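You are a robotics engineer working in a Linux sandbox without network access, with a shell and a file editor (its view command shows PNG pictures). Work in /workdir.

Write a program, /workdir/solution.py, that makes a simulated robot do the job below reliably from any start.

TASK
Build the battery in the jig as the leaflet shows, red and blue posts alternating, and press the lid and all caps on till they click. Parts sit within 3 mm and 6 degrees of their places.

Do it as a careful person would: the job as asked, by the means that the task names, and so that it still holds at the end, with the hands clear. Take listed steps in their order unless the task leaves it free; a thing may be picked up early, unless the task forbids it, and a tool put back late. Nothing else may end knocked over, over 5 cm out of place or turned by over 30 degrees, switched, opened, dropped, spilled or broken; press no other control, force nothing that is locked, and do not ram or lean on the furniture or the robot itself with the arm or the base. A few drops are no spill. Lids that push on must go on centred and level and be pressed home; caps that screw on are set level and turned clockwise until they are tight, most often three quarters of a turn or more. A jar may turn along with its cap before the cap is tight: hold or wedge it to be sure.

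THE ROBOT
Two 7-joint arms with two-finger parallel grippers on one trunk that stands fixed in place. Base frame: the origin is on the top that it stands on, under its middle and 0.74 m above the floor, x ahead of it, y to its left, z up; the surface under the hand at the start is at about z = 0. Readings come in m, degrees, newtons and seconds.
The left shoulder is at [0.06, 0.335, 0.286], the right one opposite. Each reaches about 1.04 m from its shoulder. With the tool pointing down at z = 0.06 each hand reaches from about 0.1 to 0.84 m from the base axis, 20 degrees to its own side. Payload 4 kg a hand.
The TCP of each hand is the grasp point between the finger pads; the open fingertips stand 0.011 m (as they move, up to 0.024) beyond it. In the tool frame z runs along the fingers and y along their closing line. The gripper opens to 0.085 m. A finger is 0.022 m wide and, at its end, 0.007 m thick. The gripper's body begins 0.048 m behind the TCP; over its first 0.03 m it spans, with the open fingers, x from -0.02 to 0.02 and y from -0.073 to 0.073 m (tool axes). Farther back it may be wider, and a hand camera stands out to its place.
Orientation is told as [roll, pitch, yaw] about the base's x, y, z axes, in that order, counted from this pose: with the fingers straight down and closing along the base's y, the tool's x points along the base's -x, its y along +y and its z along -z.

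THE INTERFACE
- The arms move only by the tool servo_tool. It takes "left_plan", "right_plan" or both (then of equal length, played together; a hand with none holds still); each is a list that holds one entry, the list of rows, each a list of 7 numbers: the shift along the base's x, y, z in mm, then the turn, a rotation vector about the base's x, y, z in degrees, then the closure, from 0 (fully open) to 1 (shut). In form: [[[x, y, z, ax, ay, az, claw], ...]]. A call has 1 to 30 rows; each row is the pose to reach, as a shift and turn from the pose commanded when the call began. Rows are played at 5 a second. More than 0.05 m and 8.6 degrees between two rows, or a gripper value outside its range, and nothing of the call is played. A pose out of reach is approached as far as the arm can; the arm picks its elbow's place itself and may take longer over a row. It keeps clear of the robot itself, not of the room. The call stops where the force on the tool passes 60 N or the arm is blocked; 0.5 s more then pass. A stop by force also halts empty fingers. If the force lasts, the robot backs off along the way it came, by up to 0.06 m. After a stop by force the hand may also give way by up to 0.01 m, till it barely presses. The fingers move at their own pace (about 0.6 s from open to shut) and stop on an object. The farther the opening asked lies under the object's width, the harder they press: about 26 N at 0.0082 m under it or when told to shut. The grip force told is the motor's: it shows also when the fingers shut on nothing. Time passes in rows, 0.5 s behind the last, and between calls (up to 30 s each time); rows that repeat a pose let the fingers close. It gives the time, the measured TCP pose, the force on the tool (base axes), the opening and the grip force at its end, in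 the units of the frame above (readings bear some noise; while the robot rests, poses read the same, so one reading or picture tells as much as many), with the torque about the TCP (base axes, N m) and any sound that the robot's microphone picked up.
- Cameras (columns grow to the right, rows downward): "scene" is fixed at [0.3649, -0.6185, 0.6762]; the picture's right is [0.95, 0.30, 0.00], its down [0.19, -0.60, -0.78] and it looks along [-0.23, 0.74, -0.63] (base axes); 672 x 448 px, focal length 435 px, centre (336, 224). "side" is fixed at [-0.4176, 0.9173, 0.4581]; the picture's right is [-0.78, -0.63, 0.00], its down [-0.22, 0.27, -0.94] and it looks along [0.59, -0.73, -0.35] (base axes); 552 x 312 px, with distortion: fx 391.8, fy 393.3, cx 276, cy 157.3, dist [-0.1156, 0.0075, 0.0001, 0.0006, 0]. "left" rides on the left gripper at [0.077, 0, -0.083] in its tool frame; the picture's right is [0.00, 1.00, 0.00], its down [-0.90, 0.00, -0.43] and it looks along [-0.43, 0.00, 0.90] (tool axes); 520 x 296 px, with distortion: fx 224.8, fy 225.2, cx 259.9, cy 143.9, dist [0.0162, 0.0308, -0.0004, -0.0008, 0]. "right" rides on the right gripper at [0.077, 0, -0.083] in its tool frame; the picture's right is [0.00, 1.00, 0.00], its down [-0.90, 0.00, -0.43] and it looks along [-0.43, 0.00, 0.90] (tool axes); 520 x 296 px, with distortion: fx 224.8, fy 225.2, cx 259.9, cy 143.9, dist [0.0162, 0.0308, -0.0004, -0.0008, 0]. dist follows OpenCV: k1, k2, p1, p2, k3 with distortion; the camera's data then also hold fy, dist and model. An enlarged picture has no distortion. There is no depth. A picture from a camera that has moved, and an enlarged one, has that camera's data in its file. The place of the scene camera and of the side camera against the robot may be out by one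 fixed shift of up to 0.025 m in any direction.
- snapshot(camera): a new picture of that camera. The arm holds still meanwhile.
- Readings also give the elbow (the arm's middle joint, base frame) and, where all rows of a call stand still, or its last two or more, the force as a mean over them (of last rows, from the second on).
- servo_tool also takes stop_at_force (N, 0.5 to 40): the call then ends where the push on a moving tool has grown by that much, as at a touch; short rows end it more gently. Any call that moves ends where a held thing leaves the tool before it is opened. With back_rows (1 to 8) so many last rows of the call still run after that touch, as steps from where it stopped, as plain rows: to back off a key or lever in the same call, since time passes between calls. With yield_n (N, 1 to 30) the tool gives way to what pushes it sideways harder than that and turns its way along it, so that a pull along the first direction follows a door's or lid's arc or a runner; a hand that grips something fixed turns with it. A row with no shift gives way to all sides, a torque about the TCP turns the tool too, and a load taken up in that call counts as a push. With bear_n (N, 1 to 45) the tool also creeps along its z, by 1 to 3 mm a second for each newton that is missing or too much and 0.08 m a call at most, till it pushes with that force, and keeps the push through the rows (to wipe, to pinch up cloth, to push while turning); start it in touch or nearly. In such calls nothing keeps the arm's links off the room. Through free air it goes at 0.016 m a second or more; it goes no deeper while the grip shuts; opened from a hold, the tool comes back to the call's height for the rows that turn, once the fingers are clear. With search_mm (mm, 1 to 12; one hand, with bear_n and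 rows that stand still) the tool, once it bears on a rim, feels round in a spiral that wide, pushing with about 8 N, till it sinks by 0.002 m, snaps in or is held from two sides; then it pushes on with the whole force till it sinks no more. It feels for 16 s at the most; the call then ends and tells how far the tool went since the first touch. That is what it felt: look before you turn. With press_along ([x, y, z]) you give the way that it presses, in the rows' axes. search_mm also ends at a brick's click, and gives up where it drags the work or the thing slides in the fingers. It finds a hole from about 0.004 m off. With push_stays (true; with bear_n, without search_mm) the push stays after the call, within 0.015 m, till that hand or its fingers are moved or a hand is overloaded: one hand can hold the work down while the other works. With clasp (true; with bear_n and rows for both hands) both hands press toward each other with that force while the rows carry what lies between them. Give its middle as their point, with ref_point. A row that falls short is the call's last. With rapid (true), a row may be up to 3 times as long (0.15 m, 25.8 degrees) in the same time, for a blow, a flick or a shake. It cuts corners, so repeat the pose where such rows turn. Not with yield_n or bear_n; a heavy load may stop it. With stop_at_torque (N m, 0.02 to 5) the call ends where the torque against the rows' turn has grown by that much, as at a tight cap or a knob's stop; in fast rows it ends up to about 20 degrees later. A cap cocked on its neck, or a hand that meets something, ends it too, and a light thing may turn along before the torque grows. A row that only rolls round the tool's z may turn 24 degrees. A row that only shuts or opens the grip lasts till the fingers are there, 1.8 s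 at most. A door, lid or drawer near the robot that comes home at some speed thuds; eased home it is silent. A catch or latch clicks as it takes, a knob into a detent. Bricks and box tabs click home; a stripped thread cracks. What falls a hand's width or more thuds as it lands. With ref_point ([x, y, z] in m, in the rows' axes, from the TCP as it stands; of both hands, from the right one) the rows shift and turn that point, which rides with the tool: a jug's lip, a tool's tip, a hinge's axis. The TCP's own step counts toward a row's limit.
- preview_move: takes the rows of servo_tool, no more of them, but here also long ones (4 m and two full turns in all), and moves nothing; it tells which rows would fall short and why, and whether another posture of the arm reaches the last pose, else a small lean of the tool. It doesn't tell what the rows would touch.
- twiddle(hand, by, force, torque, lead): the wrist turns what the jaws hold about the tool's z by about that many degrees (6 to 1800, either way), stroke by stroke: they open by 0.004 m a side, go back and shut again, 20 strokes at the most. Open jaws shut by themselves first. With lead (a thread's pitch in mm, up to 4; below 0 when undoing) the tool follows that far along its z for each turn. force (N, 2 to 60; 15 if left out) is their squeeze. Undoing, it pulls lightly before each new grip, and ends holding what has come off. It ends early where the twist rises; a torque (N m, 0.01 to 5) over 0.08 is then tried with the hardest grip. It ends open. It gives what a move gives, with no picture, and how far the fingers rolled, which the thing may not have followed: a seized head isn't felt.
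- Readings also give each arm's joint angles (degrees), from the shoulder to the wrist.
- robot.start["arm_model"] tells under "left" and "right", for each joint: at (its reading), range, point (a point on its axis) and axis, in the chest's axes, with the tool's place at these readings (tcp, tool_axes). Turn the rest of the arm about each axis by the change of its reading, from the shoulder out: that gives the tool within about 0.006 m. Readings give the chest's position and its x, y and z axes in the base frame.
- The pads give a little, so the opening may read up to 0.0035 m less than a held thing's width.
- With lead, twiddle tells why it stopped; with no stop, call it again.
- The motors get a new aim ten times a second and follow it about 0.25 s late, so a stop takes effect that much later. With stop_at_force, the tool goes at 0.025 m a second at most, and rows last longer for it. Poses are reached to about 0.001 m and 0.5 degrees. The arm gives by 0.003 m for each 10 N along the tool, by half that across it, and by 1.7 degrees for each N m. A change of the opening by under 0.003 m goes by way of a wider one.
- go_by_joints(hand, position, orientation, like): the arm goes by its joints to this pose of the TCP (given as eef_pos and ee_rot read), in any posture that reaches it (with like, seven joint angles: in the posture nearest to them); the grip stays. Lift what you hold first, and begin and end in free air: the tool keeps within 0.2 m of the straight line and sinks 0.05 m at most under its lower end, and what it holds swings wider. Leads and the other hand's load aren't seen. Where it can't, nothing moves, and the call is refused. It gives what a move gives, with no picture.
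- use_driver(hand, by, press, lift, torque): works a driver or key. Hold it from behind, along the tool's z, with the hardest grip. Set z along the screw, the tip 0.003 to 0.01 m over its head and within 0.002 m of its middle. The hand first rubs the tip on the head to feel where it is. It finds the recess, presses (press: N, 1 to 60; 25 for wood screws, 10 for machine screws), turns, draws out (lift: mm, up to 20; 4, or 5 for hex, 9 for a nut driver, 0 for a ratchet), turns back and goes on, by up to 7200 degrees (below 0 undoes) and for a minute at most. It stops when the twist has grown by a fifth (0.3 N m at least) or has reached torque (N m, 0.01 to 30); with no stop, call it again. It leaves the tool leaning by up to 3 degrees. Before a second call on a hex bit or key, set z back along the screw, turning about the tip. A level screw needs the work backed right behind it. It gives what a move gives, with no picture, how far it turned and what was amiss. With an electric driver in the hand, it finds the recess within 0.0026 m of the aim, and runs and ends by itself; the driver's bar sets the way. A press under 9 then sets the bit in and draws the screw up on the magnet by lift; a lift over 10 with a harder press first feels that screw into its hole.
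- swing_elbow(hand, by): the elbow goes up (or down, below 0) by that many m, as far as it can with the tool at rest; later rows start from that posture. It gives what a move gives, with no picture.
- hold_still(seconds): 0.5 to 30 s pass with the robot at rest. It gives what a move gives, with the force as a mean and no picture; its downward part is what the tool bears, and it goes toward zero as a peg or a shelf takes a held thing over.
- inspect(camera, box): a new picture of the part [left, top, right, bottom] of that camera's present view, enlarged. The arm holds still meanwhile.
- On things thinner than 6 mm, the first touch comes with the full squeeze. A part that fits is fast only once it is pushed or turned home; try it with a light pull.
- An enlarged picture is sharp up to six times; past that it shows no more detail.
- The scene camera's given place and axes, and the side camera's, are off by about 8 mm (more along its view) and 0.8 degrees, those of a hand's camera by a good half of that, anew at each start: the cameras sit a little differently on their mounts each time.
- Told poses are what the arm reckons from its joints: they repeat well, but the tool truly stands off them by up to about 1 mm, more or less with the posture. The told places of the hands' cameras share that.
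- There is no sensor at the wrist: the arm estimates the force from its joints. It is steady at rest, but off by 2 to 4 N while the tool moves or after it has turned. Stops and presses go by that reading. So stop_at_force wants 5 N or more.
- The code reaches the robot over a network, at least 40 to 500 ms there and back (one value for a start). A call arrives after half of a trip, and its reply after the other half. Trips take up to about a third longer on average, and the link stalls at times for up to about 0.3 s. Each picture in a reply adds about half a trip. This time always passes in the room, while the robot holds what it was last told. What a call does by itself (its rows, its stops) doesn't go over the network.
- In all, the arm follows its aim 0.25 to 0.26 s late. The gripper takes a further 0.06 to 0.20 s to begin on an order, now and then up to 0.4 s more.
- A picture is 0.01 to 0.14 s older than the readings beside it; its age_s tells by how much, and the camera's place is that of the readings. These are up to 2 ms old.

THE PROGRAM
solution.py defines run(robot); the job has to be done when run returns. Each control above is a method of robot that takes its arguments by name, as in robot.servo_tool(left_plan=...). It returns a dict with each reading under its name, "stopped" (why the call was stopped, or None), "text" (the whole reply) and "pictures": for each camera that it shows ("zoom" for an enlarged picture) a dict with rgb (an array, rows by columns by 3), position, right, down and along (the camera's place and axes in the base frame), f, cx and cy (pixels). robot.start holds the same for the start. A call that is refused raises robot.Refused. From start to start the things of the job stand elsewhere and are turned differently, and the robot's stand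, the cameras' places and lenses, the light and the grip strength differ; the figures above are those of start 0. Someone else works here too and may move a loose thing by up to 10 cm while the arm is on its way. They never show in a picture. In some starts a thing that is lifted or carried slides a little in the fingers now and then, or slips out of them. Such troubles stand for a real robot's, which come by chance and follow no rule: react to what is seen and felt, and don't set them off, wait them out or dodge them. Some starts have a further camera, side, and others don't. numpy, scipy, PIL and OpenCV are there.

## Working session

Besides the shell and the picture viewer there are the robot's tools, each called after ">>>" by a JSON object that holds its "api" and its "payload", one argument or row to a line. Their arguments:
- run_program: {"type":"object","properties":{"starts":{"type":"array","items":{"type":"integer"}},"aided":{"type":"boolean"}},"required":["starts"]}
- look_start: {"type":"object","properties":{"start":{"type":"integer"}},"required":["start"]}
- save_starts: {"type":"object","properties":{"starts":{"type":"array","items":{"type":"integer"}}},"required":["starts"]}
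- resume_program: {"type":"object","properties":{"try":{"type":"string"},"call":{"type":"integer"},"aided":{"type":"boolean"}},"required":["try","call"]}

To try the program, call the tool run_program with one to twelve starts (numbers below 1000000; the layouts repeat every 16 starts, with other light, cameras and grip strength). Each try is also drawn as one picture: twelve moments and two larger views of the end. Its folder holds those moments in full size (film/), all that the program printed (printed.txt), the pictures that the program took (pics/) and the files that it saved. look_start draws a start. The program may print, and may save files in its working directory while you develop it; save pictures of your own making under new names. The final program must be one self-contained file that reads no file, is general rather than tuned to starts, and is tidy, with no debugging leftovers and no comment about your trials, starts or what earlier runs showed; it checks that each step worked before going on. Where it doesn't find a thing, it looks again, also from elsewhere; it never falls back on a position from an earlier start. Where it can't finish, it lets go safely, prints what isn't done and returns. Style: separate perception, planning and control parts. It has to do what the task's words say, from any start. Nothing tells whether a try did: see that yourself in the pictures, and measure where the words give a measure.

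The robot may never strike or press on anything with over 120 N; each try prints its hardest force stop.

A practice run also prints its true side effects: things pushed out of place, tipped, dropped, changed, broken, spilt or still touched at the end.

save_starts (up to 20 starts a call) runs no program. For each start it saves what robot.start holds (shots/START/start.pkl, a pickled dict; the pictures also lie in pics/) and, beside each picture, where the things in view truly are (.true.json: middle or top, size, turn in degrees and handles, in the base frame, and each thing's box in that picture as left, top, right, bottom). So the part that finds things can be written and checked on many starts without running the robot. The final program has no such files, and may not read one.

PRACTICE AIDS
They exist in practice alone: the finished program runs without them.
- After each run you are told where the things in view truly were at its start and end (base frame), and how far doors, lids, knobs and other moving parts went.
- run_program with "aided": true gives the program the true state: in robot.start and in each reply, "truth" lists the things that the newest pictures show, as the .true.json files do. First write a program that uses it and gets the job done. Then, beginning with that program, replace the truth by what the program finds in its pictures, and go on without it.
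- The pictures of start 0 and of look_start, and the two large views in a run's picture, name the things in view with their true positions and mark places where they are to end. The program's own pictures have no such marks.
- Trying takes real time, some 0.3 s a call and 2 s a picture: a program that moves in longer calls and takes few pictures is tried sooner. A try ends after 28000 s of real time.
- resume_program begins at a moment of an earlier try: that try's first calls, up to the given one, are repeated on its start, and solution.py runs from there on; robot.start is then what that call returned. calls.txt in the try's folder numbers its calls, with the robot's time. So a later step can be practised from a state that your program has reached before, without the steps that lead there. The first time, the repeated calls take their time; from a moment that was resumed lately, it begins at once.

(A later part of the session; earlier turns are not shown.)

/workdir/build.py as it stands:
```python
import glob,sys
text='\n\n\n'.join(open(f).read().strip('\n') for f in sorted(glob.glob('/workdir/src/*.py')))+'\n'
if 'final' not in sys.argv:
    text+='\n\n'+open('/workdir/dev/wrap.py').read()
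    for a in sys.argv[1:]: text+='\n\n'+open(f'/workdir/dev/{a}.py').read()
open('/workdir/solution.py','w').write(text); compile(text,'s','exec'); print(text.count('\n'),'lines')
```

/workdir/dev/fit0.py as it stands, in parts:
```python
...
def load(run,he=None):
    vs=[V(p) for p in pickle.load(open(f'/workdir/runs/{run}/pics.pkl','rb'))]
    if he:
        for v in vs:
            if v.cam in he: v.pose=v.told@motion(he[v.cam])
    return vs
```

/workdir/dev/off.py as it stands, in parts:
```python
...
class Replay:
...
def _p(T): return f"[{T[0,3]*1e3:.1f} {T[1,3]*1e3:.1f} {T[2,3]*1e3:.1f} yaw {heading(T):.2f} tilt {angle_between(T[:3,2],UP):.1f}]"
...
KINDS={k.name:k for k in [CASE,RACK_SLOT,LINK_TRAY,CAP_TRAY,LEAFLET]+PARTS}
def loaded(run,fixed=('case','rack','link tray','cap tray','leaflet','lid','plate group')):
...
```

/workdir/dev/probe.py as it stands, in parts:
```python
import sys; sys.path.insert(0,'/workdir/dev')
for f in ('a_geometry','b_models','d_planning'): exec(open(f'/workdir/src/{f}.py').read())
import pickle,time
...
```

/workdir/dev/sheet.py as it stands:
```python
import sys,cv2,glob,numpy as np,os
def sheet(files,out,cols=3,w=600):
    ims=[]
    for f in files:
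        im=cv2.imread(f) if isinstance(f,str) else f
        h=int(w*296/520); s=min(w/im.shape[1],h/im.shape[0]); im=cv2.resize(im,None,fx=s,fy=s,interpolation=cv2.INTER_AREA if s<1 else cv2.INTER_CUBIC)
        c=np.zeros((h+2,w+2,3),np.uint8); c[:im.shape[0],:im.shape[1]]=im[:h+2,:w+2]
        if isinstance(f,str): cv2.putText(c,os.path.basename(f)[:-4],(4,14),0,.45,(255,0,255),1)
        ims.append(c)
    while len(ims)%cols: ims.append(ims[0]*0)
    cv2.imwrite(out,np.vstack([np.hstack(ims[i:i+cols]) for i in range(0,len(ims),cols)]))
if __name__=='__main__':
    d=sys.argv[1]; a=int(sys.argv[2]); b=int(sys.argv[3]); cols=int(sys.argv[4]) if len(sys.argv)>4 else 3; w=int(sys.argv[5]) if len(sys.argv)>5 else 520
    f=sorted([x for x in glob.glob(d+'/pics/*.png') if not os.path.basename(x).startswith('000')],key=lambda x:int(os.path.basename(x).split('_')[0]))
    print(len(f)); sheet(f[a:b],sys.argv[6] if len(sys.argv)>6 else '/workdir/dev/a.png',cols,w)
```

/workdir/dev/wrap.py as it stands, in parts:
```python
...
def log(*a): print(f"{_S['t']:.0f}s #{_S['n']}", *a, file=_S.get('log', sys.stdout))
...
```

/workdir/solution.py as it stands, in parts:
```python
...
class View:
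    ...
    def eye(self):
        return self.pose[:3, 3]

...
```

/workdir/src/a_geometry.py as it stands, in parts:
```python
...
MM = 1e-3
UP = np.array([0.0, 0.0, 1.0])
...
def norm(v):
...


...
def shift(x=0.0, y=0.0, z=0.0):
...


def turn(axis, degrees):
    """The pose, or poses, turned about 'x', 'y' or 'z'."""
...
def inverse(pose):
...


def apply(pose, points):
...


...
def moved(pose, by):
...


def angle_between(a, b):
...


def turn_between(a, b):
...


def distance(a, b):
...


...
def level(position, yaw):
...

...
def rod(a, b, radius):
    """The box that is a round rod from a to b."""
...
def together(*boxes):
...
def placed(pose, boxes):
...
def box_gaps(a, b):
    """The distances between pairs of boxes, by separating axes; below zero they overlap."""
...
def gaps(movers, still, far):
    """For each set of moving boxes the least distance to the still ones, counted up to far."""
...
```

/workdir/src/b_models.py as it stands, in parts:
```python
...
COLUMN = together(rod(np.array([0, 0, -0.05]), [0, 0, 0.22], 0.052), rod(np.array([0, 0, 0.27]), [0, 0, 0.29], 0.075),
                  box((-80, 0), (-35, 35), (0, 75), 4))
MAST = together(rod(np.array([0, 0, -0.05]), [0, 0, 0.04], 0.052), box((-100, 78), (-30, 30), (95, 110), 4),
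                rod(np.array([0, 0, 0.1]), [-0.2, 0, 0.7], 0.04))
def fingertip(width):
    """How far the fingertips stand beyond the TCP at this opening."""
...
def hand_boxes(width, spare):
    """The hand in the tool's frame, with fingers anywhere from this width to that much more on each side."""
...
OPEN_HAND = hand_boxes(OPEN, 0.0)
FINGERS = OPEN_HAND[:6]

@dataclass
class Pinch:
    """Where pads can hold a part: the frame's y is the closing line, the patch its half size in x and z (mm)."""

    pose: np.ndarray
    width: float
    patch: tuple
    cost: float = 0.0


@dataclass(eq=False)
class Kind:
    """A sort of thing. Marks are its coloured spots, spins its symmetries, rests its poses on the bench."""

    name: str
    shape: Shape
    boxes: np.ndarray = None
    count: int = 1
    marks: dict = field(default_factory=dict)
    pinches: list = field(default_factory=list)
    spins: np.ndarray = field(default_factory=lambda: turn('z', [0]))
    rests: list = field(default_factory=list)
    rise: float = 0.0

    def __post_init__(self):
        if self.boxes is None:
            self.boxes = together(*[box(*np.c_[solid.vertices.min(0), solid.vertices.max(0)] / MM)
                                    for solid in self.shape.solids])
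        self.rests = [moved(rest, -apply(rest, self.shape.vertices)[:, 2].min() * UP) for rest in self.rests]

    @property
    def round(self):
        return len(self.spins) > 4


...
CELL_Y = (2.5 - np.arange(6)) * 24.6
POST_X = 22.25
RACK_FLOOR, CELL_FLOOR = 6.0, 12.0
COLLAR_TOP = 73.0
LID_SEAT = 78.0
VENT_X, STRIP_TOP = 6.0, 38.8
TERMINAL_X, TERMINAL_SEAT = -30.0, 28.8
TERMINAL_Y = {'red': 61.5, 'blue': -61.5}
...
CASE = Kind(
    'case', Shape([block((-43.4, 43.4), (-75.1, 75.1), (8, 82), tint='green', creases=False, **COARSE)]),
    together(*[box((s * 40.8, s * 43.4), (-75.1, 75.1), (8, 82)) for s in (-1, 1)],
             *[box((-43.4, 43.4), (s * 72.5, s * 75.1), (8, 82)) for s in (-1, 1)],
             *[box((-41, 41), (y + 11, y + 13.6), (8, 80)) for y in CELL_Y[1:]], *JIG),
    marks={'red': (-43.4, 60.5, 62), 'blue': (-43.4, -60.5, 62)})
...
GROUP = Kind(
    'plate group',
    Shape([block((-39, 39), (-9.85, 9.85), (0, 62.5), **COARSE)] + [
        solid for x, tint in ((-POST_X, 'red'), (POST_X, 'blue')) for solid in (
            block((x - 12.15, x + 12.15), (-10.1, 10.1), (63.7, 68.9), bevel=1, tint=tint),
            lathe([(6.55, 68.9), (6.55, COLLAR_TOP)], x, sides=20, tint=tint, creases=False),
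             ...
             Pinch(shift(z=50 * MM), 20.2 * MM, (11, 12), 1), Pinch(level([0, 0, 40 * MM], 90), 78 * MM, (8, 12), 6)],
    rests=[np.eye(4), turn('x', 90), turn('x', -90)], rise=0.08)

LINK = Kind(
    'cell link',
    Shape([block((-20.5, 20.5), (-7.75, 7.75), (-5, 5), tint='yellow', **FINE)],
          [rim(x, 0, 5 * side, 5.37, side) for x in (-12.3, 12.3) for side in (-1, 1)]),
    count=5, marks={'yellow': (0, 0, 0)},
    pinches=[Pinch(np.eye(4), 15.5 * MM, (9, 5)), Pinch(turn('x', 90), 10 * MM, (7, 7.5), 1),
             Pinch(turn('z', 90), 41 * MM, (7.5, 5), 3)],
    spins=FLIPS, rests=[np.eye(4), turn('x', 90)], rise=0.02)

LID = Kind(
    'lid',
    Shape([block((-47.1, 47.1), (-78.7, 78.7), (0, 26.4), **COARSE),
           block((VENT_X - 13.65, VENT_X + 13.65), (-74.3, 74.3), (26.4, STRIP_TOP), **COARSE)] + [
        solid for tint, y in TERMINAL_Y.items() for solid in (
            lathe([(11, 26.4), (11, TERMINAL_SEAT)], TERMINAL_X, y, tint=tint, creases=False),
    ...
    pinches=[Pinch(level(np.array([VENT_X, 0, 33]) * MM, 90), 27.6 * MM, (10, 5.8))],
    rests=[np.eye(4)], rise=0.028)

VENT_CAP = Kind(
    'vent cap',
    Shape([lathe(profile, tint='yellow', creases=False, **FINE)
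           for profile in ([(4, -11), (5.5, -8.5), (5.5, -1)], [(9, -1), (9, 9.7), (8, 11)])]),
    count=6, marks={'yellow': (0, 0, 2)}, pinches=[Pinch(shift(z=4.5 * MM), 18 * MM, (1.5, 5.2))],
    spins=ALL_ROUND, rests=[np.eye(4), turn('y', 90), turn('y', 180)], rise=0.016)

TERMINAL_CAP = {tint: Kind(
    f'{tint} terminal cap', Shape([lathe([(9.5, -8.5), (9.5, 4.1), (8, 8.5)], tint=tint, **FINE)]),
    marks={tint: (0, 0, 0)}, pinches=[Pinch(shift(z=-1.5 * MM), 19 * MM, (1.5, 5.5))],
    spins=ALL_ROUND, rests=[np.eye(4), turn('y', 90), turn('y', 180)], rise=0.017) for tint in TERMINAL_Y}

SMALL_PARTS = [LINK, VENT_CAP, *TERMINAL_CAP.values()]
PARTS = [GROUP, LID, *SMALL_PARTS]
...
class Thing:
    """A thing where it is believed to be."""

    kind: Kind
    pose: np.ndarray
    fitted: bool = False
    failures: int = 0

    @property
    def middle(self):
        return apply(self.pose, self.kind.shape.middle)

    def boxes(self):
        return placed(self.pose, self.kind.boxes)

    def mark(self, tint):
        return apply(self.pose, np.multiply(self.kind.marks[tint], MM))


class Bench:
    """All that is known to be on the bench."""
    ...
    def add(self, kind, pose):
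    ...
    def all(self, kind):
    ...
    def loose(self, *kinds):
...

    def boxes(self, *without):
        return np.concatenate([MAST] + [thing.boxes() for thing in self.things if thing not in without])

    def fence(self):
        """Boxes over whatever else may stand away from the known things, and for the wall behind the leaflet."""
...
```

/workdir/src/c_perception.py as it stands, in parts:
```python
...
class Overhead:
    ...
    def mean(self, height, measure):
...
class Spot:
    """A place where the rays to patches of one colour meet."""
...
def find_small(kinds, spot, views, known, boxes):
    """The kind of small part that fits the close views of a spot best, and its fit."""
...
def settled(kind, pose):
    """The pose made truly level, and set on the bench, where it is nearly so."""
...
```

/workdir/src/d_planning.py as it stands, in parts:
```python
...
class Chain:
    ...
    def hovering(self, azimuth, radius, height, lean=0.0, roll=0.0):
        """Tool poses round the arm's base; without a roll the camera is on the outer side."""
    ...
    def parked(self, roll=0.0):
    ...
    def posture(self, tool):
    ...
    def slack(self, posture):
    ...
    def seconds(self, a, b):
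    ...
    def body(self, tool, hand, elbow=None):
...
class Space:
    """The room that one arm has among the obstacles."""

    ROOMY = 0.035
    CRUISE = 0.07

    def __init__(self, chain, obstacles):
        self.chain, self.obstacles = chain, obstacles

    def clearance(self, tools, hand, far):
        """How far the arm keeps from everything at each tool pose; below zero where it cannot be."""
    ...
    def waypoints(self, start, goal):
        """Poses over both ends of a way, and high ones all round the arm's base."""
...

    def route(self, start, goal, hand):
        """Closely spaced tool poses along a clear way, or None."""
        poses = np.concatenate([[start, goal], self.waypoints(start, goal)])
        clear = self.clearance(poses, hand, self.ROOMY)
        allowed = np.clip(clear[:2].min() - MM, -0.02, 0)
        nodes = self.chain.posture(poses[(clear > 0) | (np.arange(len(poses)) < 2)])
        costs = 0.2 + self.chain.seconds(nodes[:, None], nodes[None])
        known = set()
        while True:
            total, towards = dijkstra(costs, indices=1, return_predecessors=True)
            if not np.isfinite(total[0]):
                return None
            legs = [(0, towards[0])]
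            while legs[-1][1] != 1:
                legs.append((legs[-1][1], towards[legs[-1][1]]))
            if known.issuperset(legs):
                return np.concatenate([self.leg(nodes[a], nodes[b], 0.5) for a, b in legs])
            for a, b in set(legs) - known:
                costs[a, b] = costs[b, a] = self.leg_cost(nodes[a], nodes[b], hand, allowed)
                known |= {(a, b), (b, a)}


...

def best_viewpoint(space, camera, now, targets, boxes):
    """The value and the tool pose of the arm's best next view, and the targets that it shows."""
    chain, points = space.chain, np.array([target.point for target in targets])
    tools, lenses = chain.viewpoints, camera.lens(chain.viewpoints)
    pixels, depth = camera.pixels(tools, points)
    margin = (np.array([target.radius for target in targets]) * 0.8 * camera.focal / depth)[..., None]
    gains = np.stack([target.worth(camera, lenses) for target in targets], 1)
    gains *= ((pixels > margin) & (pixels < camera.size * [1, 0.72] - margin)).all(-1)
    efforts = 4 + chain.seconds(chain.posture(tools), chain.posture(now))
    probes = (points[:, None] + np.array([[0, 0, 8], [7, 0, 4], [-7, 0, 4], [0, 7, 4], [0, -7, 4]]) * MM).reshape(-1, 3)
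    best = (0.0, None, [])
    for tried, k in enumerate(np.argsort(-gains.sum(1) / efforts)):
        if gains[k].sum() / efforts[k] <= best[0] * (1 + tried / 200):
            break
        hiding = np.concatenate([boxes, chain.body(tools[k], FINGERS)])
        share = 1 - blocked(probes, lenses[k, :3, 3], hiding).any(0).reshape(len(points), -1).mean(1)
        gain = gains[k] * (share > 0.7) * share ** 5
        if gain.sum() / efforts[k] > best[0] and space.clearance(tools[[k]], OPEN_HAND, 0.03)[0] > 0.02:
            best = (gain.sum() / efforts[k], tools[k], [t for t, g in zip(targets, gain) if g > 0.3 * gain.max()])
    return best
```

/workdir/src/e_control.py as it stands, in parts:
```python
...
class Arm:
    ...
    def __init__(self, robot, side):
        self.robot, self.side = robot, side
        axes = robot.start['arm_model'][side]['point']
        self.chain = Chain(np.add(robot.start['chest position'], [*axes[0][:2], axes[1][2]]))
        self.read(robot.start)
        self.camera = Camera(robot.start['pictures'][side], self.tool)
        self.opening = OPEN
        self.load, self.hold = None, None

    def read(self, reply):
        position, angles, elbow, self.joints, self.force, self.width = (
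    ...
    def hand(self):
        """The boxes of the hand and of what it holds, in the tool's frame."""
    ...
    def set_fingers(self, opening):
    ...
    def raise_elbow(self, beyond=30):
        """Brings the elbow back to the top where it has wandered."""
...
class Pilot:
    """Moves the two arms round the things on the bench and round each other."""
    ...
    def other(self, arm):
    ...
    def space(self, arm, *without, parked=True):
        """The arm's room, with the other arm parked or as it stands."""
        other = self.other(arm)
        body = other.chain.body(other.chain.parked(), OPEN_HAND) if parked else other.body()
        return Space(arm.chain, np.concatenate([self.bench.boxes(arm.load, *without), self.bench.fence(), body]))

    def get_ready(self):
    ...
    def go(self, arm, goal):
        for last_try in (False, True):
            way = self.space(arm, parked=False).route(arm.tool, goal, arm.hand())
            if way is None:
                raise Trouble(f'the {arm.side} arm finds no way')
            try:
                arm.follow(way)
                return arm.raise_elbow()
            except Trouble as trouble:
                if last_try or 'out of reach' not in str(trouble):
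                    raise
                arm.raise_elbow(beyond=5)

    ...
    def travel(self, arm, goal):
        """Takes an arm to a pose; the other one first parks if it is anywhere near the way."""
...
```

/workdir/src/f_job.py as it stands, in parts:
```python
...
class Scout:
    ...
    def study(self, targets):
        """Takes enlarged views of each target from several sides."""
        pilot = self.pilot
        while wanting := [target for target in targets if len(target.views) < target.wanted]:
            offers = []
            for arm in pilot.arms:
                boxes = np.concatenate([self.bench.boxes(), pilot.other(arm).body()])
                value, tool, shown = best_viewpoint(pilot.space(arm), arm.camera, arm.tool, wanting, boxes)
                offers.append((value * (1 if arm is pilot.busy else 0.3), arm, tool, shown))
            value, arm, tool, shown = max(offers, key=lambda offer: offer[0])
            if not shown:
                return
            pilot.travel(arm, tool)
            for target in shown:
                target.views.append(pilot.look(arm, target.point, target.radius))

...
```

```bash
cd /workdir && python3 - <<'EOF'
import re
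def sub(f,a,b,n=1):
    s=open(f).read(); assert a in s,(f,a); open(f,'w').write(s.replace(a,b) if n==0 else s.replace(a,b,n))
m='src/b_models.py'
sub(m,'"""A sort of thing. Marks are its coloured spots, spins its symmetries, rests its poses on the bench."""',
'''"""A sort of thing.

    Marks are its coloured spots, spins its symmetries and rests its poses on the bench. It is free of its seat
    when lifted by the rise, and clicks home under the press (N), if it has one.
    """''')
sub(m,"    rise: float = 0.0\n","    rise: float = 0.0\n    press: float = 0.0\n")
sub(m,"rise=0.08)","rise=0.076)")
sub(m,"rise=0.02)","rise=0.018)")
sub(m,"rise=0.028)","rise=0.012, press=32)")
sub(m,"rise=0.016)","rise=0.014, press=22)")
sub(m,"rise=0.017) for tint in TERMINAL_Y}","rise=0.015, press=22)\n    for tint in TERMINAL_Y}")
sub(m,"    fitted: bool = False\n    failures: int = 0\n","    clicked: bool = False\n    fitted: bool = False\n")
sub(m,'''

@dataclass(eq=False)
class Thing:''','''

@dataclass
class Seat:
    """Where a part belongs, in the frame of the thing that carries it."""

    name: str
    kind: Kind
    base: Kind
    pose: np.ndarray


def leaflet_steps():
    """The seats in the order in which the leaflet fills them."""
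    def seat(where, kind, base, position, yaw=0):
        return Seat(f'{kind.name} {where}'.strip(), kind, base, level(np.multiply(position, MM), yaw))

    odd_then_even = (0, 2, 4, 1, 3, 5)
    return [
        *[seat(f'in cell {k + 1}', GROUP, CASE, (0, CELL_Y[k], CELL_FLOOR), 180 * k) for k in odd_then_even],
        *[seat(f'{k + 1}-{k + 2}', LINK, CASE, (POST_X * (-1) ** k, CELL_Y[k:k + 2].mean(), LINK_SEAT), 90)
          for k in odd_then_even[:-1]],
        seat('', LID, CASE, (0, 0, LID_SEAT)),
        *[seat(f'of cell {k + 1}', VENT_CAP, LID, (VENT_X, y, STRIP_TOP + 1)) for k, y in enumerate(CELL_Y)],
        *[seat('', TERMINAL_CAP[tint], LID, (TERMINAL_X, y, TERMINAL_SEAT + 8.5)) for tint, y in TERMINAL_Y.items()]]


@dataclass(eq=False)
class Thing:''')
sub(m,"LID_SEAT = 78.0\n","LINK_SEAT, LID_SEAT = CELL_FLOOR + COLLAR_TOP + 5, 78.0\n")
sub(m,'''    def boxes(self, *without):
        return np.concatenate([MAST] + [thing.boxes() for thing in self.things if thing not in without])
''','''    def place_of(self, seat):
        return self.all(seat.base)[0].pose @ seat.pose

    def in_sight(self, *without):
        """The things, but for those named and those under the lid."""
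        covered = (GROUP, LINK) if any(lid.fitted for lid in self.all(LID)) else ()
        return [thing for thing in self.things if thing not in without and thing.kind not in covered]

    def boxes(self, *without):
        return np.concatenate([MAST] + [thing.boxes() for thing in self.in_sight(*without)])
''')

p='src/d_planning.py'
sub(p,'''    """The room that one arm has among the obstacles."""''','''    """The room that one arm has among the obstacles, with its tool's pose and those at which it has failed."""''')
sub(p,'''    def __init__(self, chain, obstacles):
        self.chain, self.obstacles = chain, obstacles
''','''    def __init__(self, chain, obstacles, now, shunned):
        self.chain, self.obstacles, self.now, self.shunned = chain, obstacles, now, shunned
''')
sub(p,'''    def route(self, start, goal, hand):
        """Closely spaced tool poses along a clear way, or None."""
        poses = np.concatenate([[start, goal], self.waypoints(start, goal)])''','''    def route(self, goal, hand):
        """Closely spaced tool poses along a clear way, or None."""
        poses = np.concatenate([[self.now, goal], self.waypoints(self.now, goal)])''')
sub(p,"def best_viewpoint(space, camera, now, targets, boxes):","def best_viewpoint(space, camera, targets, boxes):")
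sub(p,"chain.posture(now))","chain.posture(space.now))")
open(p,'a').write('''

# ---- How to hold a part, and where to take it ---------------------------------------------------------

BACK = shift(z=-0.05)
HOVER = 0.02
SPARES = np.array([6, 4.5, 3, 1.5]) * MM


@dataclass
class Grips:
    """Ways to hold a part: the tool's poses in the part's frame, with the fingers' widths and the costs."""

    poses: np.ndarray
    widths: np.ndarray
    costs: np.ndarray = 0.0


@functools.cache
def grips_for(kind):
    """The grips that put enough of the pads on a part and keep the rest of the hand off it."""
    lean, flip, side, depth = np.array(list(itertools.product(
        range(-180, 180, 15), [0] if len(kind.spins) > 1 else [0, 180], (0, -4, 4, -8, 8), (1, 2.3, 3.5, 7, 11)))).T
    found = []
    for pinch in kind.pinches:
        tip = fingertip(pinch.width)
        tools = turn('y', 180 + lean) @ turn('z', flip) @ shift(side * MM, 0, depth * MM - tip)
        patch = np.mgrid[-1:1:9j, 0:1, -1:1:15j].reshape(3, -1).T * [pinch.patch[0], 0, pinch.patch[1]] * MM
        x, _, z = ((patch - tools[:, None, :3, 3]) @ tools[:, :3, :3]).T
        covered = ((np.abs(x) < 10 * MM) & (z < tip - 0.5 * MM)).mean(0)
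        tools = pinch.pose @ tools
        hands = placed(tools @ shift(z=1.5 * MM), hand_boxes(pinch.width + 5 * MM, 0.0))
        good = (covered > 0.4) & (gaps(hands, kind.boxes, MM) > 0)
        costs = pinch.cost + 5 * (1 - covered) + 0.05 * np.abs(side)
        found.append((tools[good], np.full(good.sum(), pinch.width), costs[good]))
    return Grips(*map(np.concatenate, zip(*found)))


def pokes_for(kind):
    """The ways to set the shut fingertips on top of a part."""
    yaw, lean = np.mgrid[0:1 if kind.round else 360:45, -20:21:10].reshape(2, -1)
    top = shift(kind.pinches[0].pose[0, 3], 0, kind.shape.vertices[:, 2].max() + MM)
    tools = top @ turn('z', yaw) @ turn('x', 180 + lean) @ shift(0, 7 * MM * np.sign(-lean), -fingertip(0))
    return Grips(tools, np.zeros(len(tools)), np.abs(lean) / 5)


def finger_spare(space, tool, width):
    """How far the fingers can open on each side of a part."""
    clear = space.clearance(np.array([tool] * len(SPARES)), hand_boxes(width, SPARES), 1.5 * MM)
    return SPARES[np.argmax(clear > clear[-1] - 0.2 * MM)]


def rate(space, kind, pose, grips):
    """For each grip the cost of taking or leaving a part at a pose, and the tool's best pose for that."""
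    chain, every = space.chain, pose @ kind.spins[:, None] @ grips.poses
    spin, grip = np.nonzero(every[..., 2, 2] < -0.2)
    for retreat, lift in ((np.eye(4), 0), (BACK, 0), (np.eye(4), kind.rise + HOVER)):
        free = space.clearance(moved(every[spin, grip] @ retreat, lift * UP),
                               hand_boxes(grips.widths, SPARES[-1])[grip], 0.1 * MM) > 0
        spin, grip = spin[free], grip[free]
    tools, wide = every[spin, grip], hand_boxes(grips.widths, SPARES[1])[grip]
    postures, hands = chain.posture(tools), placed(tools, wide)
    overhang = norm((apply(pose, kind.shape.middle) - (tools @ shift(z=0.02))[:, :3, 3])[:, :2])
    costs = np.full(every.shape[:2], np.inf)
    costs[spin, grip] = (
        1.2 * (angle_between(tools[:, :3, 2], -UP) / 45) ** 2
        + (angle_between(tools[:, :3, 2] - 0.6 * tools[:, :3, 0], -UP) / 65) ** 4
        + 3 * np.maximum(1 - chain.slack(postures) / 12, 0) ** 2
        + 0.08 * chain.seconds(postures, chain.posture(space.now))
        + 2.5 * (gaps(hands[:, :len(FINGERS)], space.obstacles, 0.1 * MM) < 0)
        + 2 * (1 - gaps(hands[:, len(FINGERS):], space.obstacles, 0.008) / 0.008)
        + 8 * (1 - gaps(hands, np.concatenate([chain.column, MAST]), 0.025) / 0.025) ** 2
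        + 300 * np.maximum(overhang - 0.015, 0)
        + sum(4 * (distance(tools, other) < 0.08) * (turn_between(tools, other) < 20) for other in space.shunned))
    return costs.min(0), every[costs.argmin(0), np.arange(len(grips.poses))]


def resting_poses(kind, bench, spaces, part):
    """Poses at roomy places of the bench where a part can be set down for a new grip, by either arm or both."""
    known = np.array([thing.middle for thing in bench.things])
    x, y = np.mgrid[0.1:0.5:0.02, known[:, 1].min():known[:, 1].max():0.02].reshape(2, -1)
    points = np.c_[x, y, 0 * x]
    obstacles = np.concatenate([bench.boxes(part), bench.fence()] + [space.chain.column for space in spaces])
    funnel = together(rod(points, points + 0.03 * UP, 0.0), rod(points + 0.13 * UP, points + 0.2 * UP, 0.06))
    room = np.minimum(gaps(funnel[:, :1], obstacles, 0.07), gaps(funnel[:, 1:], obstacles, 0.07))
    awkward = np.array([np.maximum(np.abs(norm((points - space.chain.shoulder)[:, :2]) - 0.4) - 0.08, 0) ** 2
                        for space in spaces])
    best = {np.argmax(room - cost) for cost in (*awkward, awkward.max(0))}
    return [level(points[k], yaw) @ rest for k in sorted(best) if room[k] > kind.shape.radius / 2
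            for rest in kind.rests for yaw in ([0] if kind.round and abs(rest[2, 2]) > 0.9 else range(0, 360, 45))]


@dataclass
class Move:
    """One arm's next visit: the tool's pose there, and the fingers' width on the part."""

    cost: float
    arm: int
    tool: np.ndarray
    width: float
    part: Thing = None


def best_move(spaces, part, grips, onward=0.0):
    """The cheapest grip on a part as it lies, given what each grip of each arm will cost from then on."""
    costs, tools = map(np.array, zip(*[rate(space, part.kind, part.pose, grips) for space in spaces]))
    costs = costs + grips.costs + onward
    arm, grip = np.unravel_index(costs.argmin(), costs.shape)
    return Move(costs[arm, grip], arm, tools[arm, grip], grips.widths[grip], part)


class Ways:
    """The cheapest ways to bring parts of a kind to the first of some poses, if need be by way of the others."""

    NEW_GRIP = 3.0

    def __init__(self, kind, poses, spaces):
        self.kind, self.poses, self.grips = kind, poses, grips_for(kind)
        tables = np.array([[rate(space, kind, pose, self.grips)[0] for space in spaces] for pose in poses])
        carries = np.array([(table + tables + self.grips.costs).min((1, 2)) for table in tables])
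        self.remaining = dijkstra(carries + self.NEW_GRIP, indices=0)
        self.onward = (tables + self.remaining[:, None, None]).min(0)

    def pick(self, spaces, part):
        return best_move(spaces, part, self.grips, self.onward)

    def place(self, space, hold, width):
        """For a held part: the cost of the best pose to leave it at, that pose's number, and the tool's pose."""
        grip = Grips(inverse(hold)[None], np.array([width]))
        offers = []
        for k, pose in enumerate(self.poses):
            (cost,), (tool,) = rate(space, self.kind, moved(pose, 2 * MM * UP), grip)
            offers.append((cost + self.remaining[k], k, moved(tool, -2 * MM * UP)))
        return min(offers)
''')

e='src/e_control.py'
sub(e,"        self.load, self.hold = None, None\n","        self.load, self.hold = None, None\n        self.shunned = []\n")
sub(e,"        return Space(arm.chain, np.concatenate([self.bench.boxes(arm.load, *without), self.bench.fence(), body]))",
"""        obstacles = np.concatenate([self.bench.boxes(arm.load, other.load, *without), self.bench.fence(), body])
        return Space(arm.chain, obstacles, arm.tool, arm.shunned)

    def spaces(self, *without):
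        return [self.space(arm, *without) for arm in self.arms]""")
sub(e,".route(arm.tool, goal, arm.hand())",".route(goal, arm.hand())")
sub('src/f_job.py',"arm.camera, arm.tool, wanting, boxes)","arm.camera, wanting, boxes)")
EOF
cat > dev/sub.py <<'EOF'
def sub(f,a,b,n=1):
    f={'a':'a_geometry','b':'b_models','c':'c_perception','d':'d_planning','e':'e_control','f':'f_job'}.get(f,f)
    f=f if '/' in f else f'/workdir/src/{f}.py'
    s=open(f).read(); assert a in s,(f,a); assert n==0 or s.count(a)==1,('many',a); open(f,'w').write(s.replace(a,b))
EOF
cat > dev/t5.py <<'EOF'
# offline plan of the whole job on a surveyed bench
exec(open('/workdir/dev/off.py').read())
import re
def full_bench(st):
    run=f'012_start{st}'; vs,pilot,bench=loaded(run); fn=f'runs/{run}/small.pkl'
    if not os.path.exists(fn):
        out=[]; L=open(f'runs/{run}/log.txt').read()
        for tint,p,ns in re.findall(r'find_small (\w+) \[(.*?)\] views (\[.*?\])',L):
            spot=Spot(tint,np.array(p.split(),float)*1e-3,4); views=[vs[n] for n in eval(ns)]
            kind,f=find_small([k for k in SMALL_PARTS if tint in k.marks],spot,views,bench.things,bench.boxes())
            if kind: out.append((kind.name,settled(kind,f.pose)))
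        pickle.dump(out,open(fn,'wb'))
    for n,P in pickle.load(open(fn,'rb')): bench.add(KINDS[n],P)
    return pilot,bench
lean=lambda T: round(float(angle_between(T[:3,2],-UP)))
if __name__=='__main__':
  for k in PARTS: print(k.name,len(grips_for(k).poses),end='; ')
  for st in map(int,sys.argv[1:]):
    pilot,bench=full_bench(st); print('\nstart',st)
    for a in pilot.arms: a.tool=a.chain.parked()
    for seat in leaflet_steps():
        t=time.process_time(); kind=seat.kind; goal=bench.place_of(seat); txt=''
        if not bench.loose(kind): print('none'); continue
        for rep in range(4):
            ways=Ways(kind,[goal],pilot.spaces())
            m=min((ways.pick(pilot.spaces(p),p) for p in bench.loose(kind)),key=lambda m:m.cost)
            if m.cost>8:
                ways=Ways(kind,[goal]+resting_poses(kind,bench,pilot.spaces(),None),pilot.spaces()); txt+=f' (direct {m.cost:.1f})'
                m=min((ways.pick(pilot.spaces(p),p) for p in bench.loose(kind)),key=lambda m:m.cost)
            if not np.isfinite(m.cost): txt+=' NO WAY '+_p(m.part.pose); m.part.pose=goal; break
            arm=pilot.arms[m.arm]; hold=inverse(m.tool)@m.part.pose; arm.tool=m.tool; arm.load=m.part
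            c,k,T=ways.place(pilot.space(arm),hold,m.width); arm.load=None; arm.tool=T
            txt+=f' {m.cost:.1f} {arm.side[0]} tilt{angle_between(m.part.pose[:3,2],UP):.0f} w{m.width*1e3:.0f} {lean(m.tool)}>{lean(T)}'; m.part.pose=T@hold
            if k==0: break
            txt+=f' via {(m.part.pose[:2,3]*1e3).round()}'
        m.part.fitted=True
        if m.cost>4 or rep or 'direct' in txt: print(f'  {seat.name}:{txt} cpu {time.process_time()-t:.1f}')
EOF
time python3 dev/t5.py 1 7
```

```text
plate group 1546; lid 34; cell link 1588; vent cap 584; red terminal cap 584; blue terminal cap 584; 
start 1
  plate group in cell 5: 7.6 l tilt0 w53 30>30 cpu 0.5
  plate group in cell 2: 6.4 l tilt0 w53 30>30 cpu 0.4
  plate group in cell 4: (direct inf) 19.3 l tilt0 w53 60>60 via [300. 186.] 1.3 r tilt0 w53 0>0 cpu 4.3
  plate group in cell 6: (direct inf) 8.4 r tilt0 w20 15>15 via [300. 186.] 1.5 r tilt0 w53 0>0 cpu 3.9
  cell link 5-6: (direct inf) 10.6 l tilt180 w41 15>15 via [300. 186.] 1.3 r tilt180 w16 0>0 cpu 3.7
  cell link 2-3: (direct inf) 10.6 l tilt0 w41 15>15 via [300. 186.] 1.3 r tilt0 w16 0>0 cpu 5.0
  cell link 4-5: (direct inf) NO WAY [194.8 -310.7 5.0 yaw 132.45 tilt 180.0] cpu 3.0
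  vent cap of cell 5: 5.6 r tilt0 w18 30>30 cpu 0.6
  vent cap of cell 6: (direct inf) 18.2 l tilt153 w18 34>30 via [ 280. -474.] (direct 13.1) 10.0 r tilt90 w18 45>45 via [300. 206.] 1.5 r tilt0 w18 0>0 cpu 7.2

start 7
  plate group in cell 6: 6.7 l tilt0 w53 30>30 cpu 0.2
  cell link 3-4: 4.5 l tilt180 w16 0>0 cpu 0.4
  cell link 5-6: 7.0 l tilt164 w16 14>15 cpu 0.3
  cell link 2-3: 7.7 r tilt0 w16 15>15 cpu 0.2
  cell link 4-5: (direct inf) 12.5 r tilt180 w41 15>15 via [300.  11.] 3.0 l tilt180 w16 15>15 cpu 3.3
  lid: (direct inf) 8.5 r tilt0 w28 0>0 via [300.  11.] 2.3 l tilt0 w28 0>0 cpu 0.4
  vent cap of cell 4: 7.1 l tilt0 w18 30>30 cpu 0.9
  vent cap of cell 5: (direct 8.9) 8.9 r tilt0 w18 45>45 cpu 4.1
  vent cap of cell 6: (direct inf) 10.4 r tilt101 w18 41>60 via [300.   6.] 1.4 l tilt0 w18 0>0 cpu 4.6
  blue terminal cap: 5.4 r tilt0 w19 30>30 cpu 0.6
real	1m39.424s
user	1m48.064s
sys	0m0.384s
```

```bash
cd /workdir && grep -l preview runs/*/calls.txt | head; grep -rh -i "preview\|fall short\|would" runs/*/printed.txt runs/*/log.txt 2>/dev/null | cut -c1-400 | head -8; grep -rh "out of reach" runs/*/printed.txt runs/*/log.txt 2>/dev/null | sed 's/.*\(out of reach.*\)/\1/' | cut -c1-300 | sort | uniq -c | sort -rn | head -12
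```

```text
runs/003_start2/calls.txt
0.5776369571685791 {'stopped': None, 'text': 'right hand would fall short: row 1 (row 1: joint 4 at its end (1 is at the shoulder); short by 0.075 m and 0.0 degrees; no clear posture reaches the last pose from here; it does with the tool turned by [-11.0, 11.0, 0.0] degrees about the base axes)', 'right hand would fall short': 'row 1 (row 1: joint 4 at its end (1 is at the shoulder); short by 0.07
move right t=84.2 rt=1.4 p=[0.2019 0.2503 0.1961] e=[0.4 0.3 1.1] er=[ 0.09 10.4   0.11] q=[ 78.6  43.3 -10.2  65.5  22.7  72.   -3.1] F=[0.6 0.7 2.1] w=0.0852 g=0.0 None ['right hand out of reach, approached as far as the arm can: row 3 (row 3: the arm would meet the other arm; short by 0.0 m and 4.0 degrees)']
move right t=241.2 rt=2.5 p=[ 0.0607 -0.442   0.211 ] e=[-146.3 -343.7   57.4] er=[ 0.   0.1 -0.1] q=[-152.5    6.2   -1.8  138.3  -19.1   72.5  162.5] F=[-0.7 -2.9 -2.8] w=0.018 g=31.0 None ["right hand out of reach, approached as far as the arm can: row 4 (row 4: the arm would meet the robot's body; short by 0.022 m and 0.0 degrees)"]
move right t=250.7 rt=3.2 p=[ 0.0598 -0.4355  0.2378] e=[-147.2 -348.8   61. ] er=[ 11.71 -11.72 -32.58] q=[-107.7  -14.9    7.6  135.    -8.    73.1  175.2] F=[1.1 2.  1.7] w=0.0 g=21.6 None ["right hand out of reach, approached as far as the arm can: row 9 (row 9: the arm would meet the robot's body; short by 0.001 m and 7.0 degrees)"]
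move right t=255.8 rt=6.0 p=[ 0.0604 -0.4354  0.2175] e=[-146.6 -348.7   68.6] er=[ 11.82 -11.67 -32.67] q=[-50.2 -23.6  46.8 139.    3.4  66.7 148.7] F=[-1.7  1.1  0.5] w=0.0 g=21.8 None ["right hand out of reach, approached as far as the arm can: row 12 (row 12: the arm would meet the robot's body; short by 0.004 m and 0.0 degrees)"]
      2 out of reach, approached as far as the arm can: row 1']
      1 out of reach, approached as far as the arm can: row 9 (row 9: the arm would meet the robot's body; short by 0.001 m and 7.0 degrees)"]
      1 out of reach, approached as far as the arm can: row 4 (row 4: the arm would meet the robot's body; short by 0.022 m and 0.0 degrees)"]
      1 out of reach, approached as far as the arm can: row 3 (row 3: the arm would meet the other arm; short by 0.0 m and 4.0 degrees)']
      1 out of reach, approached as far as the arm can: row 12 (row 12: the arm would meet the robot's body; short by 0.004 m and 0.0 degrees)"]
      1 out of reach, approached as far as the arm can: row 1 (row 1: joint 4 at its end (1 is at the shoulder); short by 0.033 m and 0.0 degrees)']
      1 out of reach, approached as far as the arm can: row 1 (row 1: joint 4 at its end (1 is at the shoulder); short by 0.007 m and 0.0 degrees)']
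```

```bash
cd /workdir && cat > dev/selfc.py <<'EOF'
def _run(robot):
    bench=Bench(); pilot=Pilot(robot,bench); pilot.get_ready()
    for a in pilot.arms: pilot.travel(a,a.chain.parked()); a.raise_elbow(5)
    out=[]
    def trial(arm,tag,end,way):
        ch=arm.chain; poses=moved(end,np.linspace(0.168,0,25)[:,None]*way)
        ok=ch.slack(ch.posture(poses))>0
        if not ok.any(): return
        poses=poses[ok]; q0,q1=ch.posture(arm.tool),ch.posture(moved(poses[0],0.15*UP))
        mid=ch.hovering(np.linspace(q0[0],np.clip(q1[0],-35,35),3),0.46,0.3,roll=-np.linspace(q0[5],q1[5],3))[1:]
        poses=np.concatenate([mid,[moved(poses[0],0.1*UP)],poses])
        turns = Rotation.from_matrix(poses[:, :3, :3] @ arm.tool[:3, :3].T).as_rotvec(degrees=True)
        rows = np.c_[(poses[:, :3, 3] - arm.tool[:3, 3]) / MM, turns, np.full(len(poses), 0.7)]
        try: t=robot.preview_move(**{arm.side+'_plan':[rows.tolist()]})['text']
        except robot.Refused as e: t='refused '+str(e)
        out.append((arm.side,tag,poses,t))
    for arm in pilot.arms:
        arm.set_fingers(0.0255)
        o=pilot.other(arm).chain; s=arm.chain.outward
        for az in (0,30,60):
            for roll in range(0,360,45):
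                trial(arm,('other',az,roll),o.hovering(az*s,0.06,0.025,0,roll),turn('z',az*s)[:3,0])
        for az in (-50,0,60):
            for lean in (30,45,60):
                for roll in (0,45,90,135,165):
                    trial(arm,('own',az,lean,roll),arm.chain.hovering(az,0.06,0.025,-lean)@turn('z',roll),turn('z',az)[:3,0])
        for az in (0,45,90):
            for roll in range(0,360,45):
                trial(arm,('mast',az,roll),turn('z',az*s)@shift(0.05,0,0.025)@turn('z',roll)@turn('x',180),turn('z',az*s)[:3,0])
    pickle.dump((out,[(a.joints,a.tool,a.elbow) for a in pilot.arms]),open('self.pkl','wb'))
EOF
python3 build.py selfc
```

```text
1676 lines
```

>>> {"api": "run_program", "payload": {
  "starts": [1]
}}

```text
start 1: the program ran to its end; ended at 42 s after 180 calls; force stops 0; side effects: none; picture: runs/013_start1/film.png
truly, at the start (base frame, m): plate group middle [0.17, 0.41, 0.05], turned -90.0 degrees; plate group middle [0.17, 0.362, 0.05], turned -90.0 degrees; plate group middle [0.17, 0.314, 0.05], turned -90.0 degrees; plate group middle [0.17, 0.266, 0.05], turned -90.0 degrees; plate group middle [0.17, 0.218, 0.05], turned -90.0 degrees; plate group middle [0.17, 0.17, 0.05], turned -90.0 degrees; cell link middle [0.286, -0.135, 0.012], turned -90.0 degrees; cell link middle [0.169, -0.219, 0.005], turned -176.0 degrees; cell link middle [0.479, -0.245, 0.005], turned 63.0 degrees; cell link middle [0.197, -0.311, 0.005], turned 133.0 degrees; cell link middle [0.058, -0.093, 0.005], turned 15.0 degrees; battery lid middle [0.27, -0.335, 0.02], turned -90.0 degrees; vent cap middle [0.163, -0.132, 0.014], turned -86.0 degrees; vent cap middle [0.112, -0.235, 0.011], turned -117.0 degrees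; vent cap middle [0.03, -0.463, 0.011], turned 153.0 degrees; vent cap middle [0.197, -0.255, 0.011], turned 175.0 degrees
truly, at the end (base frame, m): plate group middle [0.17, 0.41, 0.05], turned -90.0 degrees; plate group middle [0.17, 0.362, 0.05], turned -90.0 degrees; plate group middle [0.17, 0.314, 0.05], turned -90.0 degrees; plate group middle [0.17, 0.266, 0.05], turned -90.0 degrees; plate group middle [0.17, 0.218, 0.05], turned -90.0 degrees; plate group middle [0.17, 0.17, 0.05], turned -90.0 degrees; cell link middle [0.286, -0.135, 0.012], turned -90.0 degrees; cell link middle [0.169, -0.219, 0.005], turned -176.0 degrees; cell link middle [0.479, -0.245, 0.005], turned 63.0 degrees; cell link middle [0.197, -0.311, 0.005], turned 133.0 degrees; cell link middle [0.058, -0.093, 0.005], turned 15.0 degrees; battery lid middle [0.27, -0.335, 0.02], turned -90.0 degrees; vent cap middle [0.163, -0.132, 0.014], turned -86.0 degrees; vent cap middle [0.03, -0.463, 0.011], turned 153.0 degrees; vent cap middle [0.197, -0.255, 0.011], turned 175.0 degrees; vent cap middle [0.421, -0.196, 0.011], turned 79.0 degrees
```

```bash
cd /workdir && cat > dev/t6.py <<'EOF'
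exec(open('/workdir/dev/off.py').read())
import re
out,_=pickle.load(open('runs/013_start1/self.pkl','rb'))
pilot=Pilot(Replay('013_start1'),Bench())
print(out[0][3][:600])
res={}
for side,tag,poses,t in out:
    arm=pilot.arms[side=='right']; o=pilot.other(arm).chain
    m=re.search(r'\(row (\d+): ([^;]*)',t)
    if not m: s='--'+t[:8]
    else:
        k=int(m[1])-1; T=poses[k]; c={'other':o.shoulder,'own':arm.chain.shoulder,'mast':np.zeros(3)}[tag[0]]
        mine=arm.chain.body(T,hand_boxes(.0255,0.))[len(COLUMN):]
        obs={'other':o.body(o.parked(),OPEN_HAND),'own':arm.chain.column,'mast':MAST}[tag[0]]
        if tag[0]=='own': mine=mine[2:]
        g=np.array([[box_gaps(a[None],b[None])[0] for b in obs] for a in mine]); i,j=np.unravel_index(g.argmin(),g.shape)
        s=f"{norm((T[:3,3]-c)[:2])*1e3:.0f}/{g.min()*1e3:.0f}({i-len(mine)+12},{j}){m[2].split()[-1][:3]}" if k>3 else 'early'
    res.setdefault((side[0],)+tag[:-1],[]).append(s)
for k,v in res.items(): print(*k,' '.join(v))
EOF
python3 dev/t6.py
```

```text
left hand would fall short: row 21, 22, 23, 24, 25, 26, 27, 28 (row 21: the arm would meet the other arm; short by 0.004 m and 0.0 degrees; no clear posture reaches the last pose from here)
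l other 0 109/-30(-1,3)arm 102/-36(-1,3)arm --every ro early early early 116/-23(-1,3)bod 102/-36(-1,3)arm
l other 30 109/-20(-1,3)arm 109/-20(-1,3)arm 116/-13(-1,3)bod early early 130/-10(10,0)bod 116/-13(-1,3)bod 109/-20(-1,3)arm
l other 60 102/-25(11,1)arm early early early early 123/-17(10,0)bod 116/-11(11,1)bod 102/-25(11,1)arm
l own -50 30 --every ro --every ro early --every ro --every ro
l own -50 45 --every ro 74/-11(3,0)bod early 74/-11(3,0)bod 60/-18(3,0)bod
l own -50 60 60/-16(3,0)bod 74/-10(3,0)bod early 81/-3(3,0)bod 67/-12(3,0)bod
l own 0 30 --every ro --every ro --every ro --every ro --every ro
l own 0 45 60/-15(3,0)bod 74/-11(3,0)bod 81/-3(3,0)bod 74/-11(3,0)bod 67/-11(3,0)bod
l own 0 60 60/-16(3,0)bod 81/-3(3,0)bod 81/-2(3,0)bod 81/-3(3,0)bod 67/-12(3,0)bod
l own 60 30 --every ro --every ro --every ro --every ro --every ro
l own 60 45 60/-15(0,0)bod 74/-11(3,0)bod 81/-3(3,0)bod 74/-11(3,0)bod 60/-18(3,0)bod
l own 60 60 60/-16(0,0)bod 81/-3(3,0)bod 81/-2(3,0)bod 81/-3(3,0)bod 67/-12(3,0)bod
l mast 0 64/-39(7,1)bod 85/-39(7,1)bod --every ro 85/-39(7,1)bod early early 92/-39(7,1)bod 85/-39(7,1)bod
l mast 45 early early early early early early early
r other 0 102/-36(-1,3)arm 102/-36(-1,3)arm 116/-23(-1,3)bod early early early --every ro 102/-36(-1,3)arm
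r other 30 109/-20(-1,3)arm 109/-20(-1,3)arm 116/-13(-1,3)bod 130/-10(10,0)bod early early 116/-13(-1,3)bod 109/-20(-1,3)arm
r other 60 102/-25(11,1)arm 102/-25(11,1)arm 116/-11(11,1)bod 123/-17(10,0)bod early early early early
r own -50 30 --every ro --every ro --every ro --every ro --every ro
r own -50 45 60/-15(3,0)bod 74/-11(3,0)bod 81/-3(3,0)bod 74/-11(3,0)bod 67/-11(3,0)bod
r own -50 60 60/-16(3,0)bod 81/-3(3,0)bod 81/-2(3,0)bod 81/-3(3,0)bod 67/-12(3,0)bod
r own 0 30 --every ro --every ro --every ro --every ro --every ro
r own 0 45 60/-15(3,0)bod 74/-11(3,0)bod 81/-3(3,0)bod 74/-11(3,0)bod 60/-18(3,0)bod
r own 0 60 60/-16(3,0)bod 81/-3(3,0)bod 81/-2(3,0)bod 81/-3(3,0)bod 67/-12(3,0)bod
r own 60 30 --every ro --every ro --every ro --every ro --every ro
r own 60 45 --every ro 74/-11(3,0)bod 74/-10(3,0)bod 67/-17(3,0)bod --every ro
r own 60 60 --every ro 74/-10(3,0)bod 74/-9(3,0)bod 74/-10(3,0)bod 60/-19(3,0)bod
r mast 0 64/-39(7,1)bod 78/-39(7,1)bod 92/-39(7,1)bod early early 78/-39(7,1)bod --every ro 85/-39(7,1)bod
r mast 45 early early early early early early early
```

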